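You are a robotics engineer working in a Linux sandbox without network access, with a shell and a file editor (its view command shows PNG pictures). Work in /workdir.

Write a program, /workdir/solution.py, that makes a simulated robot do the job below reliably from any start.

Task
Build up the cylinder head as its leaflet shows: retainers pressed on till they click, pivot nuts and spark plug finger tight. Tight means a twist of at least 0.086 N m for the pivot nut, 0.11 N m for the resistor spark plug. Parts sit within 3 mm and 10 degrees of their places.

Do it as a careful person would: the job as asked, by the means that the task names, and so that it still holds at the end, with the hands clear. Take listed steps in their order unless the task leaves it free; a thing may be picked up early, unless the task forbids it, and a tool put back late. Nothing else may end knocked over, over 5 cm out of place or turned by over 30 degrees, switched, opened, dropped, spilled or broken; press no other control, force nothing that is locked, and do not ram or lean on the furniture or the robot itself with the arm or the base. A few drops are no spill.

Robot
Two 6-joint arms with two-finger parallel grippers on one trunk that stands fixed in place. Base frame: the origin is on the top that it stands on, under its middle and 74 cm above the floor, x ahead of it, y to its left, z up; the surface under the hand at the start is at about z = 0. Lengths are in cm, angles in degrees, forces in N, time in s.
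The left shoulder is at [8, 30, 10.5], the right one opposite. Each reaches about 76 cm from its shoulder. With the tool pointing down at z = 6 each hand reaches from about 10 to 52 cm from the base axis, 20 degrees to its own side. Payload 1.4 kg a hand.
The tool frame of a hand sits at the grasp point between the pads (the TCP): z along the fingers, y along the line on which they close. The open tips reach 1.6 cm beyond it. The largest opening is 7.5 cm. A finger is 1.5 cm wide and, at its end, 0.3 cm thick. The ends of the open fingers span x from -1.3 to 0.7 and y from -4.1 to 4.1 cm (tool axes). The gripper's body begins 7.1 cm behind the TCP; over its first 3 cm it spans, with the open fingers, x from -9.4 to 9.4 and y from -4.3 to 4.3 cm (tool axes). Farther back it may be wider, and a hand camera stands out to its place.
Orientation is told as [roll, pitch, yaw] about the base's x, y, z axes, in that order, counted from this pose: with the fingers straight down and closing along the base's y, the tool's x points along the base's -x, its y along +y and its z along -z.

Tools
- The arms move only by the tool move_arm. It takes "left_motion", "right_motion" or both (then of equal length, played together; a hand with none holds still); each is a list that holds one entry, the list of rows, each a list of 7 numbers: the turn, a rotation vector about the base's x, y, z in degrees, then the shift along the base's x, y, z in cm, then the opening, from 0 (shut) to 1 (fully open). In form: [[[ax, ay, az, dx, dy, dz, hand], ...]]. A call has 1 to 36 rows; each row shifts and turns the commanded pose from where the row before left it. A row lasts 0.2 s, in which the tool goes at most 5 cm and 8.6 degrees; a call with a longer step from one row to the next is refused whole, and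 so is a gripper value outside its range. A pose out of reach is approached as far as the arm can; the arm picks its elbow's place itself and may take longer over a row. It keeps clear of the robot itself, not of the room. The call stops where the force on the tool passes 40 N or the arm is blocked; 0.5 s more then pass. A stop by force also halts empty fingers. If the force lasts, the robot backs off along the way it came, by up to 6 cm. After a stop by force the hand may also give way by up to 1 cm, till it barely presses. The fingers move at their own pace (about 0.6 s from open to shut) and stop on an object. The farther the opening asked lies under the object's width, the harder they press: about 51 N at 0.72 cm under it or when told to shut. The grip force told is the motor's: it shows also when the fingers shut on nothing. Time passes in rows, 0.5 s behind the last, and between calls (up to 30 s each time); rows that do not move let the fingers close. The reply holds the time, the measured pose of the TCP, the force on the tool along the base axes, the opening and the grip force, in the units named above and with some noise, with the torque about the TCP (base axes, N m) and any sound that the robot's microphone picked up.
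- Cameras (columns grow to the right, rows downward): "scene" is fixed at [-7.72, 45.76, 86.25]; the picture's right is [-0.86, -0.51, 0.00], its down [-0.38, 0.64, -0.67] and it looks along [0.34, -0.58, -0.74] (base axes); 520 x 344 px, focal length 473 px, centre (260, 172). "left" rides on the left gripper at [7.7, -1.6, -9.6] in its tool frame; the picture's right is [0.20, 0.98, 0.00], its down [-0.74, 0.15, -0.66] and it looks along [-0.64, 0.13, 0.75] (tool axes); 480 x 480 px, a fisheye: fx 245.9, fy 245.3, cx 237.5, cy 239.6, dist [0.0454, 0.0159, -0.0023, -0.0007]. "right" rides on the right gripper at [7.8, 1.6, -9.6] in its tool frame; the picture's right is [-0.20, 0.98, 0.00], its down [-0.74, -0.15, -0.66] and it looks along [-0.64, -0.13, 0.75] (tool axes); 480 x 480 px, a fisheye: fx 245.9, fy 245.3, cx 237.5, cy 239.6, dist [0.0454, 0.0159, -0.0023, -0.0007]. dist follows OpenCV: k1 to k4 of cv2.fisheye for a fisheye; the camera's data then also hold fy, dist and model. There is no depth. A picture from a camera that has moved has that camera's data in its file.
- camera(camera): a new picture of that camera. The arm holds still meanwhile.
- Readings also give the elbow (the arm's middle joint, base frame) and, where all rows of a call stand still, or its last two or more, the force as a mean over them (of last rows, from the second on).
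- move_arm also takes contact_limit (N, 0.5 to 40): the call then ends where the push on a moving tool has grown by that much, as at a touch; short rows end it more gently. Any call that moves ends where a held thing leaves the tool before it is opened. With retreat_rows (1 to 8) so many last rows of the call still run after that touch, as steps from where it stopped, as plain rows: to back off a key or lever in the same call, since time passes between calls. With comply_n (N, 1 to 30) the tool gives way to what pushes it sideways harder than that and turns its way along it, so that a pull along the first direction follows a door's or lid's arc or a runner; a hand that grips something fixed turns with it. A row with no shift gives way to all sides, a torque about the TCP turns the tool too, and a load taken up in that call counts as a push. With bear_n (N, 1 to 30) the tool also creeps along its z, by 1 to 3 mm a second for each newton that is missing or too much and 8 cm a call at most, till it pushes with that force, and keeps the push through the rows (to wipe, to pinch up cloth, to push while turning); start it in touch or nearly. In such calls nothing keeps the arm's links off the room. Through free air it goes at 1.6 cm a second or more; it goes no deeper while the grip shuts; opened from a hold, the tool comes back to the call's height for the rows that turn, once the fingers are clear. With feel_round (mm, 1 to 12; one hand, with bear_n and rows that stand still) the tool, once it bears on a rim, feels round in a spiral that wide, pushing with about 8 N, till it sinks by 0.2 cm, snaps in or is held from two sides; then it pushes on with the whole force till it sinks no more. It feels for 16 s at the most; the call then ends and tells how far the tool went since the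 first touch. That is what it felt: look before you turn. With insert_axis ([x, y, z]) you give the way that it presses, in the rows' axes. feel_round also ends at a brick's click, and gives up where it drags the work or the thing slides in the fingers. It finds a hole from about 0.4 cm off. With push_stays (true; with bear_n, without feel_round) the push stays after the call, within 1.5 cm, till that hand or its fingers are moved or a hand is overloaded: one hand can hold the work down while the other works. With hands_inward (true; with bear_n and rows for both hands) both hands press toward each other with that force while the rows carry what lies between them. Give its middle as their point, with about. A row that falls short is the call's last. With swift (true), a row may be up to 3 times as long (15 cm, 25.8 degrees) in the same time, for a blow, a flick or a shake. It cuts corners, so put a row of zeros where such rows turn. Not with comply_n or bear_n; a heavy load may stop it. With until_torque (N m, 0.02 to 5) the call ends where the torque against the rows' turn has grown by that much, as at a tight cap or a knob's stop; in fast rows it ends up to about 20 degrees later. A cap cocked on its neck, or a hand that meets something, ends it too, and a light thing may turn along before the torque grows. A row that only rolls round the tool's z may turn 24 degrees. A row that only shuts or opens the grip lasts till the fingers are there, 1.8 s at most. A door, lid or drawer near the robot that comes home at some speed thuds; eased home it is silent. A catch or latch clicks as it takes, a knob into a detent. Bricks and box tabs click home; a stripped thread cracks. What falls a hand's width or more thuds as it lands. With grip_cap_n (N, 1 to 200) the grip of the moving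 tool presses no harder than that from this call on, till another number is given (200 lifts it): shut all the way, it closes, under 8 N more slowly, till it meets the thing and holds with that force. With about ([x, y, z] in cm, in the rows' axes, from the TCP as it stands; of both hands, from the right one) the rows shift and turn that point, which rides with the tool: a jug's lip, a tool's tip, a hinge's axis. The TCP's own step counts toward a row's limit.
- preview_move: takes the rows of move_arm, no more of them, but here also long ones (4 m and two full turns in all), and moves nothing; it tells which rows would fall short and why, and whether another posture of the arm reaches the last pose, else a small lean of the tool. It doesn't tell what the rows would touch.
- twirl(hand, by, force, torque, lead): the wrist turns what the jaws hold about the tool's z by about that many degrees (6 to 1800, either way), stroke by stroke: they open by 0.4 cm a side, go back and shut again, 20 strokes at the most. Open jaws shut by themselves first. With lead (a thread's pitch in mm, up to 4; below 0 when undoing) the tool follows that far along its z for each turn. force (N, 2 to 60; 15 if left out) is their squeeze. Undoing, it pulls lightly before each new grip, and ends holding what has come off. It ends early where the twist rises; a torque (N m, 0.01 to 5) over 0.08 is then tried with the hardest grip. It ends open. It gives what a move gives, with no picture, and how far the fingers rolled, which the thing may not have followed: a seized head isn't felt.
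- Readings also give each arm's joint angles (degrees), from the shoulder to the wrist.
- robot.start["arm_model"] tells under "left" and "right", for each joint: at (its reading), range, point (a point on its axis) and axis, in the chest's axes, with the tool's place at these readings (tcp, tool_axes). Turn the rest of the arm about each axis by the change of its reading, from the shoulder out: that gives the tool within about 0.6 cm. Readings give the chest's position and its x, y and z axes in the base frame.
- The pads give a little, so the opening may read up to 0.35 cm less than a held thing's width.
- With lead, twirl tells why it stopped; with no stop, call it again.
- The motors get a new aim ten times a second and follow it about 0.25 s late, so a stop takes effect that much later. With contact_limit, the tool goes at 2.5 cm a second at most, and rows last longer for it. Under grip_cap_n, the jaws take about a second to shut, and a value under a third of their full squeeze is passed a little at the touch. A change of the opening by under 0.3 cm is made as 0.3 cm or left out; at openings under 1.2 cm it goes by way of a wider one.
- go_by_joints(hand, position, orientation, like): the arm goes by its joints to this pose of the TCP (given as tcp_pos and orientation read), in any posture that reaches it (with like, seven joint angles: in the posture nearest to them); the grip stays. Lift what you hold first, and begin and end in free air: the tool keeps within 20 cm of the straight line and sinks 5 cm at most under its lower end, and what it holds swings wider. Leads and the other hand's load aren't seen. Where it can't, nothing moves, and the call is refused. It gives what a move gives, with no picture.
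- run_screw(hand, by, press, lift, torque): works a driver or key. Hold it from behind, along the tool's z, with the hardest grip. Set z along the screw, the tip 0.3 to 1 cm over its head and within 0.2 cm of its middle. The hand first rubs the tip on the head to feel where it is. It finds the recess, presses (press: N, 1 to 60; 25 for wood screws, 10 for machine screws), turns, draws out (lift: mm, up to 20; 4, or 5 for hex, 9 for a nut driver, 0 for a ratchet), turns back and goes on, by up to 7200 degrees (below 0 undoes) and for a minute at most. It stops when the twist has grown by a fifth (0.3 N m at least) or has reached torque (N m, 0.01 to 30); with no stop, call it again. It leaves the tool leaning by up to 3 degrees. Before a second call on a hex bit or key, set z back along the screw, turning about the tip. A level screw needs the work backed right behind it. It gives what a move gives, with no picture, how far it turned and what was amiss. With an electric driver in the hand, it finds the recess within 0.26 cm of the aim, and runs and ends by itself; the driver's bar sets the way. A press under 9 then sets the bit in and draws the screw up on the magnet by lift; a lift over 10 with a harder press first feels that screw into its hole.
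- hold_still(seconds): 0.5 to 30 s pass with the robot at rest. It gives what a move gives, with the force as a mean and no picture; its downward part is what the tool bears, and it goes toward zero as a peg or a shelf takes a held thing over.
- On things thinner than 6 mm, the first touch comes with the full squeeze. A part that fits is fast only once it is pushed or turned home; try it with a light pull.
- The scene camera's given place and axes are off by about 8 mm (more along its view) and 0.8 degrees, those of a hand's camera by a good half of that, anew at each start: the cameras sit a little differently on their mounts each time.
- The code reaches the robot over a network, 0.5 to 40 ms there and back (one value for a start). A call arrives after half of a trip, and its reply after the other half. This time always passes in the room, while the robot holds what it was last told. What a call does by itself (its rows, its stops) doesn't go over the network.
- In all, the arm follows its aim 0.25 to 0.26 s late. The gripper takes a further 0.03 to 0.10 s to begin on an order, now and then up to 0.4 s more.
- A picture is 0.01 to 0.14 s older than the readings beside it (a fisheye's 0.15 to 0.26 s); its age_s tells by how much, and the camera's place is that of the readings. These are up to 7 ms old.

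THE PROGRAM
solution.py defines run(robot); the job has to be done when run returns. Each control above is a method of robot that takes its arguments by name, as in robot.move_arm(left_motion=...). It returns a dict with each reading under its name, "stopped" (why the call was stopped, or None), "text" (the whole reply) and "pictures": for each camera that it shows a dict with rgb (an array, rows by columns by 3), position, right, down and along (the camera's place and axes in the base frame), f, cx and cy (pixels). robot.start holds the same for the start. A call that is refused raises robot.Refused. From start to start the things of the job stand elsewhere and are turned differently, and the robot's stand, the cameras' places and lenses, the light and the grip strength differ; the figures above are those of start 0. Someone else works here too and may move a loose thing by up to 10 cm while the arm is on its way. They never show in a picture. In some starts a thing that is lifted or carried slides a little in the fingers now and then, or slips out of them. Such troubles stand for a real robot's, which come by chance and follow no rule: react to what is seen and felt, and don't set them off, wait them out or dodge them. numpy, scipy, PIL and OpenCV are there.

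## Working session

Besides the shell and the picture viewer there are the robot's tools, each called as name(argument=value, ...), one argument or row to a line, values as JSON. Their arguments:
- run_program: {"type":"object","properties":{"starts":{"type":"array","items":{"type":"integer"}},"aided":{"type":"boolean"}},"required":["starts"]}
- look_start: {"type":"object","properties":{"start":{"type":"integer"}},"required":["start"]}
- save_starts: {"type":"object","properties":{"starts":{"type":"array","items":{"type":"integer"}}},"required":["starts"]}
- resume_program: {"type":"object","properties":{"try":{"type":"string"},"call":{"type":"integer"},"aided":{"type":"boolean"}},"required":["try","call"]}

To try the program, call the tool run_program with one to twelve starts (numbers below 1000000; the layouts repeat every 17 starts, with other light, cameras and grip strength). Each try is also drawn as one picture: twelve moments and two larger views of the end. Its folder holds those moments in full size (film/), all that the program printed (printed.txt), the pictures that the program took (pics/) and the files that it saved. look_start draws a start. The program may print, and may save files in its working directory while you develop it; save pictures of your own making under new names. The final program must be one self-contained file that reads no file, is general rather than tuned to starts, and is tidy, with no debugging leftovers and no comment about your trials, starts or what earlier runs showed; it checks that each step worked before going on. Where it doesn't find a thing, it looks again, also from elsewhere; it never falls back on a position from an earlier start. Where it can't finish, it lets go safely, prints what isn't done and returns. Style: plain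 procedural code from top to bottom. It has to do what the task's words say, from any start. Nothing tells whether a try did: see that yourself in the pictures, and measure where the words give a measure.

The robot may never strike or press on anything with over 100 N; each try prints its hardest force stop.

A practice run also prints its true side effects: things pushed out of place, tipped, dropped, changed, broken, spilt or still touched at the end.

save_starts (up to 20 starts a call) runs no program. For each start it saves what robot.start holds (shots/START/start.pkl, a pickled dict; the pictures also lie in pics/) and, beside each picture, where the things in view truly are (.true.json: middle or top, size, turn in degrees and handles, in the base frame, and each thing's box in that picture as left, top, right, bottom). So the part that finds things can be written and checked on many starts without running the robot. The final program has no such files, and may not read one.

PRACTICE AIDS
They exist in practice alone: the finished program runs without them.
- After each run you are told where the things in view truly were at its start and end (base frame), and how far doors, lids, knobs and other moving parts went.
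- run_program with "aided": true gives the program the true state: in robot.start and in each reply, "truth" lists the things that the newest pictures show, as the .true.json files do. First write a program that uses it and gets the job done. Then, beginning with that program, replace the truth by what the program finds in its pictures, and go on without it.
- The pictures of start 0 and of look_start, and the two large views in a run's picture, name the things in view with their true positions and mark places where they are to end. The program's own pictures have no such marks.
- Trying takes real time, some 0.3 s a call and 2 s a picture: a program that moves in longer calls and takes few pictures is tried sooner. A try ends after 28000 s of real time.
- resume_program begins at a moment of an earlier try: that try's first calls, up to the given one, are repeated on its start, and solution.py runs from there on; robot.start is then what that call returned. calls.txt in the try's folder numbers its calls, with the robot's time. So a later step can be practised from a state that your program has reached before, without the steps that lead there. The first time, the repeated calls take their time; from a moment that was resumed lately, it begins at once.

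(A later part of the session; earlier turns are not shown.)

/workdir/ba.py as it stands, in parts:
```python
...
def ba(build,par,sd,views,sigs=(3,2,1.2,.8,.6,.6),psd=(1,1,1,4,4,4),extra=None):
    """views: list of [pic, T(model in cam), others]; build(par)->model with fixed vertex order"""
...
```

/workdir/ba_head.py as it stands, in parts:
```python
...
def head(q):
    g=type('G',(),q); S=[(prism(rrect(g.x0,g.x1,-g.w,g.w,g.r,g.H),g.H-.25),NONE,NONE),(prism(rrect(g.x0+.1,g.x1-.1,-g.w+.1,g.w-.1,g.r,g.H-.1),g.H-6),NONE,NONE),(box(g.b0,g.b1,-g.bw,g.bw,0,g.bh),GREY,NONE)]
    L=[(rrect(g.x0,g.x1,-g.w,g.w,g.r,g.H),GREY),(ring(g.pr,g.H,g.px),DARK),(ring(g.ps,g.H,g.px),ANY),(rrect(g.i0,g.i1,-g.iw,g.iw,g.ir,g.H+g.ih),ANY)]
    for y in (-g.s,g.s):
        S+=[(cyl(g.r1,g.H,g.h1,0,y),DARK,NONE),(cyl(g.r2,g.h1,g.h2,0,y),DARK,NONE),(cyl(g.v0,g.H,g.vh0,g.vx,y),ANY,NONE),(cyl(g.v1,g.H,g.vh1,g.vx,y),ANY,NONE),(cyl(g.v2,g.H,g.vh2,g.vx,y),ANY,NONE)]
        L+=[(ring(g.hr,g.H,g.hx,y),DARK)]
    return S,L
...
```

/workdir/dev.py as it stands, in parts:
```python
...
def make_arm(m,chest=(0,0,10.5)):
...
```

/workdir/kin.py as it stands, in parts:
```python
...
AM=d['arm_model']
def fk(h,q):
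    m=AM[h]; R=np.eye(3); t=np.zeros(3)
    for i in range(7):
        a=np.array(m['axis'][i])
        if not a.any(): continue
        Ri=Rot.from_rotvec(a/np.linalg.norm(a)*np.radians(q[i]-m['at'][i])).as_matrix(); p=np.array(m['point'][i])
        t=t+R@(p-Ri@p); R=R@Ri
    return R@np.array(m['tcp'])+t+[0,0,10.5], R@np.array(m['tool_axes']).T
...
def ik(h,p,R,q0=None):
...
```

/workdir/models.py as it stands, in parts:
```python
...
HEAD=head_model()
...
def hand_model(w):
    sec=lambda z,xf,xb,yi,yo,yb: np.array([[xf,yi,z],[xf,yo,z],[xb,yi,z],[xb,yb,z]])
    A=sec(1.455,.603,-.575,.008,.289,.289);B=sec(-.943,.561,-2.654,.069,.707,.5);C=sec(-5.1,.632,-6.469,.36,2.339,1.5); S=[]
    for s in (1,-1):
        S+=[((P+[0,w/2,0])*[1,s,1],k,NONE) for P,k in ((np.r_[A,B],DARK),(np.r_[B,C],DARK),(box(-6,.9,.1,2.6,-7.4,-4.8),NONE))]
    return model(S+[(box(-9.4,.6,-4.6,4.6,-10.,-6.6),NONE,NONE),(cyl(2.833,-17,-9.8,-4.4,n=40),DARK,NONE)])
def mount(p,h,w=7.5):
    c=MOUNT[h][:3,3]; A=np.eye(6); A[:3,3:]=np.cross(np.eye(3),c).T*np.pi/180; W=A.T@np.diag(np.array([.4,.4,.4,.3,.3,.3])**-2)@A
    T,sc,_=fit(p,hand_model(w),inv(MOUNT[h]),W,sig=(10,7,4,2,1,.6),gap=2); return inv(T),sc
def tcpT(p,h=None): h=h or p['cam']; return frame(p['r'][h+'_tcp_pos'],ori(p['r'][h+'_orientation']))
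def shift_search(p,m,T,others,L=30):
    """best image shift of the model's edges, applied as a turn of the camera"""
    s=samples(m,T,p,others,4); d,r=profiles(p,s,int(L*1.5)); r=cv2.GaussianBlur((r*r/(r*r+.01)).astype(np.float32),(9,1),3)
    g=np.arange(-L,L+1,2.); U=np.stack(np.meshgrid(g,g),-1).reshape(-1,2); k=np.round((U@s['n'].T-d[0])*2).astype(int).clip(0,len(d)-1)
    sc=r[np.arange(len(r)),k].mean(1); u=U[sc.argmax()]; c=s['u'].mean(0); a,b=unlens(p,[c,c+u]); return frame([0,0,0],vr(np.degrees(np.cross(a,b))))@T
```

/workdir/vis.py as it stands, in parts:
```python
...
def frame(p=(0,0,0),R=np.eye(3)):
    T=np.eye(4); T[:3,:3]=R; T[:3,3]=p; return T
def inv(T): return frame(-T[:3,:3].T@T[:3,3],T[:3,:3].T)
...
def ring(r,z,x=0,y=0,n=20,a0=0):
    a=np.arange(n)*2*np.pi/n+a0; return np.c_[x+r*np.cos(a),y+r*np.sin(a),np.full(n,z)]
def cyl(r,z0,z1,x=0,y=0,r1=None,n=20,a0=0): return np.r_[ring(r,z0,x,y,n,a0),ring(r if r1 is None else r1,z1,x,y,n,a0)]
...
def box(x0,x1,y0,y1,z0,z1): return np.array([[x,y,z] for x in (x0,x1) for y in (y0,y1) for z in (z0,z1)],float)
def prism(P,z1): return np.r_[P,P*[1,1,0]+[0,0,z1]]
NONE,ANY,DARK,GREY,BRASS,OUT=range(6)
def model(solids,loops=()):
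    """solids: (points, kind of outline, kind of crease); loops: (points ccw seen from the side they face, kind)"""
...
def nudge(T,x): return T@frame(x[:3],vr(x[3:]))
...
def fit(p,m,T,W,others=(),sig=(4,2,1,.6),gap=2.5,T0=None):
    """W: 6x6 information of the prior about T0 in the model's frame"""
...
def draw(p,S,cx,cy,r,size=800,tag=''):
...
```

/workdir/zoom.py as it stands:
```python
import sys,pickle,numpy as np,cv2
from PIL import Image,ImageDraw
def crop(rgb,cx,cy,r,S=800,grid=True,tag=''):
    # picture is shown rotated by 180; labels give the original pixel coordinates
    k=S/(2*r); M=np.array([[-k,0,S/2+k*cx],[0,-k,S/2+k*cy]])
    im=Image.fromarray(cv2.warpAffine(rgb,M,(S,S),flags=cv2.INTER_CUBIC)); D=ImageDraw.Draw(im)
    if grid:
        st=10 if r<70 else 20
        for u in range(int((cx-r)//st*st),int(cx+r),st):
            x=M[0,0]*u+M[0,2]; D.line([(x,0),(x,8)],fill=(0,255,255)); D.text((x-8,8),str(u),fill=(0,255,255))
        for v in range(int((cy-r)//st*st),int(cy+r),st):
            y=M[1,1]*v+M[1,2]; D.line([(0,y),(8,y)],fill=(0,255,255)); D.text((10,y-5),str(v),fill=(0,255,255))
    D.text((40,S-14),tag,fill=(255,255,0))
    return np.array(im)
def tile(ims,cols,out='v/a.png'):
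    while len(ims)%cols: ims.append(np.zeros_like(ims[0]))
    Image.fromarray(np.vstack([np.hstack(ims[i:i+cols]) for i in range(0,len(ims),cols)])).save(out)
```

View /workdir/v/a.png

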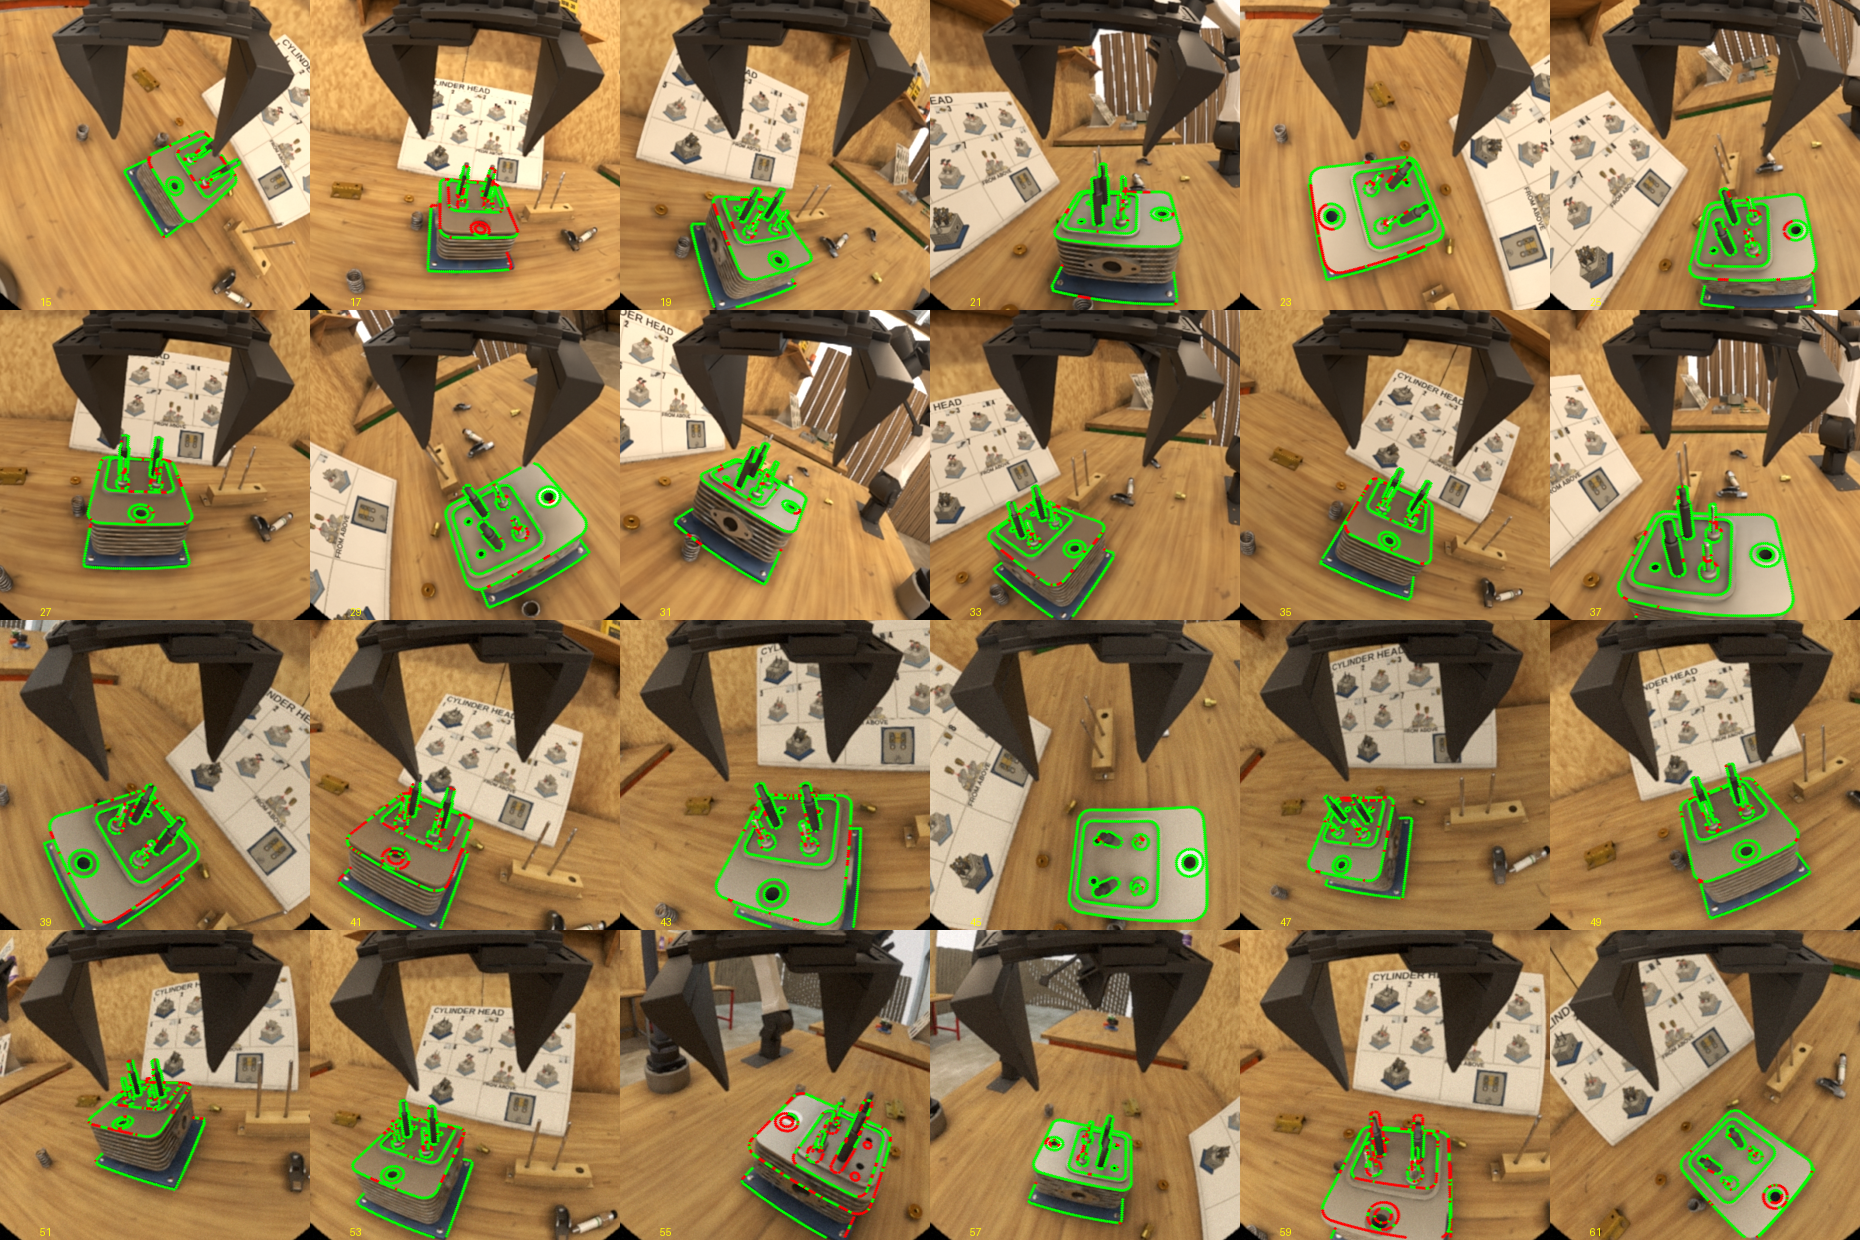

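```bash
cd /workdir; cat > cal2.py <<'E'
from models import *
from scipy.optimize import least_squares
import kin
np.set_printoptions(precision=2,suppress=True,linewidth=170)
out,M=pickle.load(open('cal1.pkl','rb')); A={h:make_arm(kin.AM[h]) for h in M}; TH=frame([37,1,0])
D=pickle.load(open('runs/006_start16/data.pkl','rb'))
def gravity(a,q):
    # torque of a rough mass model, per joint
    def U(q):
        psi,t1,e,w,phi,roll=np.radians((q-a['zero'])*a['sign']); t=np.cumsum([t1,e,w]); z=np.cumsum(a['L']*np.cos(t)); p,R=fk(a,q)
        return 1.2*z[0]/2+.6*z[0]+1.*(z[0]+z[1])/2+.45*z[1]+.4*z[2]+.75*(p+R@[-4,0,-9])[2]
    return np.array([(U(q+np.eye(6)[j]*.1)-U(q))/np.radians(.1)*.0981 for j in range(6)])*-1
def pred(h,p,x,mode):
    a=A[h]; T=tcpT(p); q=ik(a,T[:3,3],T[:3,:3]); dq=x[:6].copy()
    if 'g' in mode: dq+=x[6:12]*p['g']
    if 'b' in mode: dq+=x[12:18]*p['lag']
    T=frame(*fk(a,q+dq))
    if 't' in mode: T=nudge(T,x[18:24])
    if 'w' in mode: T=nudge(frame([*a['base'],0]),x[24:30])@frame([*-a['base'],0])@T
    return T
for h in M:
    O=[list(o) for o in out if o[0]==h]
    for o in O:
        p=o[1]; T=tcpT(p); q=ik(A[h],T[:3,3],T[:3,:3]); p['g']=gravity(A[h],q); p['lag']=np.sign(ik(A[h],*p['cmd'][h])-q)
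    def res(x,mode,O):
        r=[]
        for _,p,tool,sc,Hh,T in O:
            E=inv(T)@inv(pred(h,p,x,mode)@M[h])@TH; e=np.r_[E[:3,3],rv(E[:3,:3])]; r.append(np.linalg.cholesky(np.linalg.inv(np.linalg.inv(Hh)+np.diag([.01]*3+[.05]*3)**2)).T@e)
        return np.r_[np.concatenate(r),x/3]
    good=[o for o in O if o[3]>.6]; x=least_squares(res,np.zeros(30),args=('',good)).x
    for o in O:
        T=inv(pred(h,o[1],x,'')@M[h])@TH; T,sc,s=fit(o[1],HEAD,T,np.eye(6)*.5,[(hand_model(7.5),inv(M[h]),.15)],sig=(3,2,1,.6,.6)); o[2:]=TH@inv(T)@inv(M[h]),sc,s['H'],T
    print(h,np.array([o[3] for o in O]))
    for mode in ('','g','b','t','w','gb','gw','gbt','gbtw'):
        s=least_squares(res,np.zeros(30),args=(mode,O)); x=s.x
        E=np.array([np.r_[(o[2]@[-0,0,1,1])[:3]-(pred(h,o[1],x,mode)@[0,0,1,1])[:3],rv(o[2][:3,:3]@pred(h,o[1],x,mode)[:3,:3].T)] for o in O])
        print(mode,'rms',np.sqrt(np.mean(s.fun**2)).round(2),np.sqrt((E**2).mean(0)),'x',x[:6],x[6:][x[6:].round(4)!=0])
E
python3 cal2.py
```

```text
left [0.69 0.72 0.67 0.74 0.72 0.67 0.73 0.7  0.62 0.7  0.72 0.73 0.68 0.72 0.76 0.73 0.71 0.75 0.7  0.72 0.7  0.7  0.75 0.7 ]
 rms 5.31 [0.19 0.11 0.18 0.3  0.53 0.41] x [ 0.44 -1.46  1.66 -1.81 -0.7   1.07] []
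g rms 3.51 [0.11 0.13 0.08 0.39 0.46 0.48] x [ 0.41 -2.79  2.48 -2.17 -0.77  1.02] [ 0.14 -0.1   0.55  1.86 19.86]
b rms 4.75 [0.18 0.1  0.17 0.26 0.52 0.43] x [ 0.46 -1.43  1.55 -1.72 -0.67  1.16] [-0.01 -0.01 -0.04 -0.02 -0.15 -0.27]
t rms 4.34 [0.16 0.09 0.15 0.3  0.61 0.35] x [ 0.46 -0.99  1.9  -2.24 -0.7   0.55] [-0.05 -0.07 -0.46 -0.18 -0.23 -0.55]
w rms 2.89 [0.08 0.08 0.07 0.19 0.26 0.17] x [-0.09 -1.09  0.19 -1.86 -1.    0.92] [-0.84  0.5   0.08  1.12  0.25  0.1 ]
gb rms 3.3 [0.11 0.11 0.09 0.38 0.46 0.44] x [ 0.43 -2.78  1.63 -2.08 -0.74  1.09] [ 0.15  0.03  0.48  1.95 13.3  -0.05 -0.06 -0.05 -0.   -0.03 -0.14]
gw rms 2.62 [0.08 0.07 0.06 0.21 0.3  0.19] x [-0.11 -1.75  0.76 -2.08 -0.97  0.88] [ 0.07  0.    0.39  0.79  9.85 -0.65  0.25  0.04  0.83 -0.01  0.1 ]
gbt rms 2.7 [0.11 0.1  0.08 0.32 0.45 0.35] x [ 0.37 -2.62  2.13 -2.   -0.83  0.52] [ 0.14 -0.08  0.7   2.45 -2.12 -0.09 -0.07 -0.04 -0.01 -0.09 -0.07 -0.06 -0.1   0.01 -0.26 -0.3  -0.5 ]
gbtw rms 1.76 [0.06 0.05 0.06 0.18 0.3  0.14] x [-0.08 -1.45 -1.1  -1.15 -0.97  0.48] [ 0.07  0.18  0.16  0.98 -4.43 -0.12 -0.05 -0.02 -0.01 -0.1  -0.06 -0.07 -0.02 -0.17  0.01 -0.18 -0.48 -0.54  0.18 -0.41  0.73 -0.15  0.08]
right [0.67 0.72 0.67 0.65 0.68 0.7  0.77 0.67 0.68 0.67 0.73 0.69 0.62 0.63 0.68 0.74 0.73 0.68 0.72 0.73 0.67 0.7  0.7  0.65]
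 rms 9.39 [0.37 0.27 0.18 0.59 0.83 0.73] x [-0.8   1.68 -0.58  2.82  2.98 -1.36] []
g rms 6.58 [0.2  0.27 0.11 0.52 0.44 0.82] x [-0.88  4.64 -3.48  4.19  2.81 -1.32] [ -0.21   0.16  -0.14  -2.06 -16.45]
b rms 9.16 [0.34 0.26 0.17 0.56 0.75 0.75] x [-0.79  1.85 -0.81  2.97  2.94 -1.36] [-0.11 -0.03  0.08  0.07 -0.03  0.02]
t rms 8.13 [0.3  0.27 0.19 0.83 0.99 0.6 ] x [-0.76  0.7  -0.34  2.85  3.02 -0.74] [-0.08 -0.03  0.61 -0.21  1.   -0.74]
w rms 2.67 [0.08 0.1  0.1  0.26 0.26 0.14] x [ 0.19 -0.78  0.7   4.26  2.31 -0.61] [ 1.94  0.14 -0.18 -0.96 -0.    0.18]
gb rms 6.49 [0.19 0.27 0.12 0.51 0.44 0.82] x [-0.88  4.72 -2.61  4.14  2.8  -1.31] [ -0.21  -0.     0.02  -2.09 -21.36  -0.03   0.01   0.09   0.05  -0.04  -0.16]
gw rms 2.36 [0.07 0.09 0.09 0.28 0.3  0.15] x [ 0.18 -1.3  -0.86  4.87  2.32 -0.59] [ 0.06  0.24  0.16  0.83 -3.24  2.19  0.4  -0.5  -0.66 -0.27  0.19]
gbt rms 5.73 [0.18 0.24 0.09 0.49 0.44 0.55] x [-0.96  4.27 -2.89  3.81  2.85 -0.8 ] [-0.18  0.12 -0.21 -3.17  4.59 -0.05 -0.05  0.05  0.04 -0.02 -0.15  0.09 -0.04 -0.08 -0.46  0.35 -0.79]
gbtw rms 2.09 [0.07 0.08 0.08 0.26 0.3  0.12] x [ 0.13 -1.32 -0.85  5.05  2.34 -0.35] [ 0.06  0.21 -0.06  0.16 -1.52 -0.08 -0.03 -0.   -0.01 -0.03 -0.02  0.02 -0.04 -0.25 -0.12 -0.05 -0.35  2.14  0.45 -0.71 -0.82 -0.12  0.13]
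```

```bash
cd /workdir
cat > ba_parts.py <<'E'
from ba import *
from models import *
import sys
def Q(q): return type('G',(),q)
def nut(q):
    g=Q(q); return model([(cyl(g.R,g.h1,g.h2,n=6),BRASS,ANY),(np.r_[cyl(g.r,g.h0,g.h1),ring(g.r0,0),ring(g.r1,g.h0*.4)],BRASS,NONE)],[(ring(g.rh,0)[::-1],DARK),(ring(g.rh,g.h2),DARK)])
def plug(q):
    g=Q(q); return model([(cyl(g.rt,0,g.h0),DARK,NONE),(cyl(g.rc,g.h0,g.h1),ANY,NONE),(cyl(g.R,g.h1,g.h2,n=6),ANY,ANY),(cyl(g.ri,g.h2,g.h3,r1=g.rj),GREY,NONE),(cyl(g.rk,g.h3,g.h4),ANY,NONE)])
def rocker(q):
    g=Q(q); a=np.linspace(-np.pi/2,np.pi/2,9)
    P=np.r_[np.c_[g.xd+g.rd*np.cos(a),g.rd*np.sin(a),0*a],[[0,g.w,0],[g.xk,g.w,0],[g.x0,g.w0,0],[g.x0,-g.w0,0],[g.xk,-g.w,0],[0,-g.w,0]]]+[0,0,g.z0]
    S=[(prism(P,g.z1),GREY,NONE),(np.r_[ring(g.rb,g.z1,g.xd),ring(g.rb*.75,g.z1+g.hb*.65,g.xd),ring(g.rb*.3,g.z1+g.hb,g.xd)],GREY,NONE),(box(g.x0+.1,g.x0+1.2,-g.wf,g.wf,g.zf,g.z0),GREY,NONE)]
    for s in (1,-1):
        W=np.array([[g.a0,g.z1],[g.a0,g.za],[g.a1,g.zt],[g.a2,g.zt],[g.a3,g.zb],[g.a3,g.z1]]); S.append((np.array([[x,s*y,z] for x,z in W for y in (g.w-.17,g.w)]),GREY,NONE))
    return model(S,[(ring(g.rh,g.z1),ANY)])
def guide(q):
    g=Q(q); S=[(box(g.x0,g.x1,-g.w0,g.w0,0,g.t),BRASS,NONE),(box(g.x1,g.x2,-g.w1,g.w1,g.h-.25,g.h),BRASS,ANY),(box(g.x1,g.x1+.2,-g.w0,g.w0,0,g.h-.25),BRASS,NONE),(box(g.x2-.2,g.x2,-g.w2,g.w2,0,g.h-.25),BRASS,NONE)]
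    return model(S,[(ring(g.R,g.t,0,y),ANY) for y in (-2.1,2.1)]+[(ring(g.r,g.h,g.xr,y),DARK) for y in (-2.1,2.1)])
def retainer(q):
    g=Q(q); return model([(cyl(g.R,g.z0,g.z1),BRASS,NONE),(cyl(g.r,0,g.z0),BRASS,NONE)],[(ring(g.rh,g.z1),ANY)])
def lying(t,zc,c): return frame([*t['centre'][:2],zc],rz(t['yaw']-90)@ry(90)@rz(0)@rz(90))@frame([0,0,-c])
CFG=dict(nut=(nut,dict(R=.866,h1=1.15,h2=2.3,r=.72,h0=.5,r0=.56,r1=.66,rh=.42),dict(R=.005),lambda t:lying(t,.75,1.15),'005_start6',range(4),'pivot nut'),
plug=(plug,dict(rt=.66,h0=1.2,rc=1.,h1=1.95,R=1.1,h2=3.1,ri=.66,rj=.6,h3=6.6,rk=.25,h4=7.3),dict(h4=.01),lambda t:lying(t,.97,3.65),'005_start6',[9,10,11,12,4,7],'resistor spark plug'),
rocker=(rocker,dict(xd=2,rd=.85,w=.95,xk=-1.1,x0=-3.3,w0=.7,z0=.5,z1=.8,rb=.6,hb=.5,wf=.55,zf=.1,a0=-1.1,za=1.3,a1=-.4,zt=1.7,a2=.7,a3=1.8,zb=1.2,rh=.48),dict(xd=.01,zt=.01),lambda t:frame([*t['centre'][:2],0],rz(t['yaw']+90))@frame([.2,0,0]),'005_start6',[4,5,6,7,8],'rocker arm'),
guide=(guide,dict(x0=-1,x1=1,x2=3,w0=3.1,w1=3.3,w2=3.3,t=.2,h=1.62,R=.66,r=.39,xr=2),{},lambda t:frame([*t['centre'][:2],0],rz(t['yaw']+90))@frame([-1,0,0]),'005_start0',range(5),'push rod guide'),
retainer=(retainer,dict(R=1.1,z0=.4,z1=.9,r=.7,rh=.33),dict(R=.005,z1=.005),lambda t:frame([*t['centre'][:2],0]),'005_start6',[19,20],'spring retainer'))
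if __name__=='__main__':
  ims=[]
  for name in sys.argv[1:]:
    f,par,sd,pose,run,ids,nm=CFG[name]; P=pickle.load(open(f'runs/{run}/data.pkl','rb'))['pics']; views=[]; m=f(par)
    for i in ids:
        p=P[i]; h=p['cam']; M=mount(p,h)[0]; t=min((t for t in P[ids[0]]['truth'] if t['name']==nm),key=lambda t:np.linalg.norm(np.array(t['centre'])-P[ids[0]]['position']))
        o=[(hand_model(7.5),inv(M),.15)]; T=inv(tcpT(p)@M)@pose(t); T=shift_search(p,m,T,o,50 if name=='retainer' else 36)
        T,sc,_=fit(p,m,T,np.diag([2,2,2,.2,.2,.2]),o,sig=(6,4,3,2),gap=1.5); views.append([p,T,o])
    print(name); par,S=ba(f,par,sd,views,sigs=(3,3,2,2,1.2,.8,.6),psd=(.5,.5,.5,2,2,2))
    for (p,T,o),s in zip(views,S): ims.append(draw(p,[s],*s['u'].mean(0),np.ptp(s['u'],axis=0).max()*.7,370))
  tile(ims,5)
E
python3 ba_parts.py nut plug rocker guide retainer
```

```text
nut
R=0.866(0.005) h1=1.159(0.011) h2=2.362(0.018) r=0.665(0.007) h0=0.539(0.106) r0=0.569(0.011) r1=0.666(0.011) rh=0.425(0.008)
inl [0.81 0.79 0.77 0.85]
plug
rt=0.691(0.005) h0=1.188(0.009) rc=1.015(0.005) h1=1.953(0.010) R=1.084(0.004) h2=3.045(0.011) ri=0.649(0.004) rj=0.588(0.004) h3=6.383(0.013) rk=0.229(0.004) h4=7.301(0.010)
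inl [0.66 0.52 0.77 0.74 0.71 0.73]
rocker
xd=1.998(0.010) rd=1.014(0.014) w=0.970(0.010) xk=-1.205(0.046) x0=-3.290(0.029) w0=0.670(0.010) z0=0.673(0.018) z1=0.664(0.016) rb=0.830(0.112) hb=0.449(0.102) wf=0.683(0.013) zf=0.140(0.027) a0=-1.188(0.016) za=1.447(0.025) a1=-0.748(0.042) zt=1.700(0.010) a2=0.547(0.036) a3=2.036(0.026) zb=1.060(0.022) rh=0.476(0.006)
inl [0.79 0.69 0.8  0.75 0.81]
guide
x0=-0.963(0.006) x1=0.965(0.010) x2=3.035(0.013) w0=3.306(0.008) w1=3.326(0.006) w2=3.294(0.018) t=0.213(0.017) h=1.611(0.020) R=0.639(0.003) r=0.376(0.003) xr=1.996(0.011)
inl [0.8  0.75 0.77 0.77 0.76]
retainer
R=1.101(0.005) z0=0.581(0.043) z1=0.900(0.005) r=0.709(0.029) rh=0.298(0.012)
inl [0.85 0.82]
```

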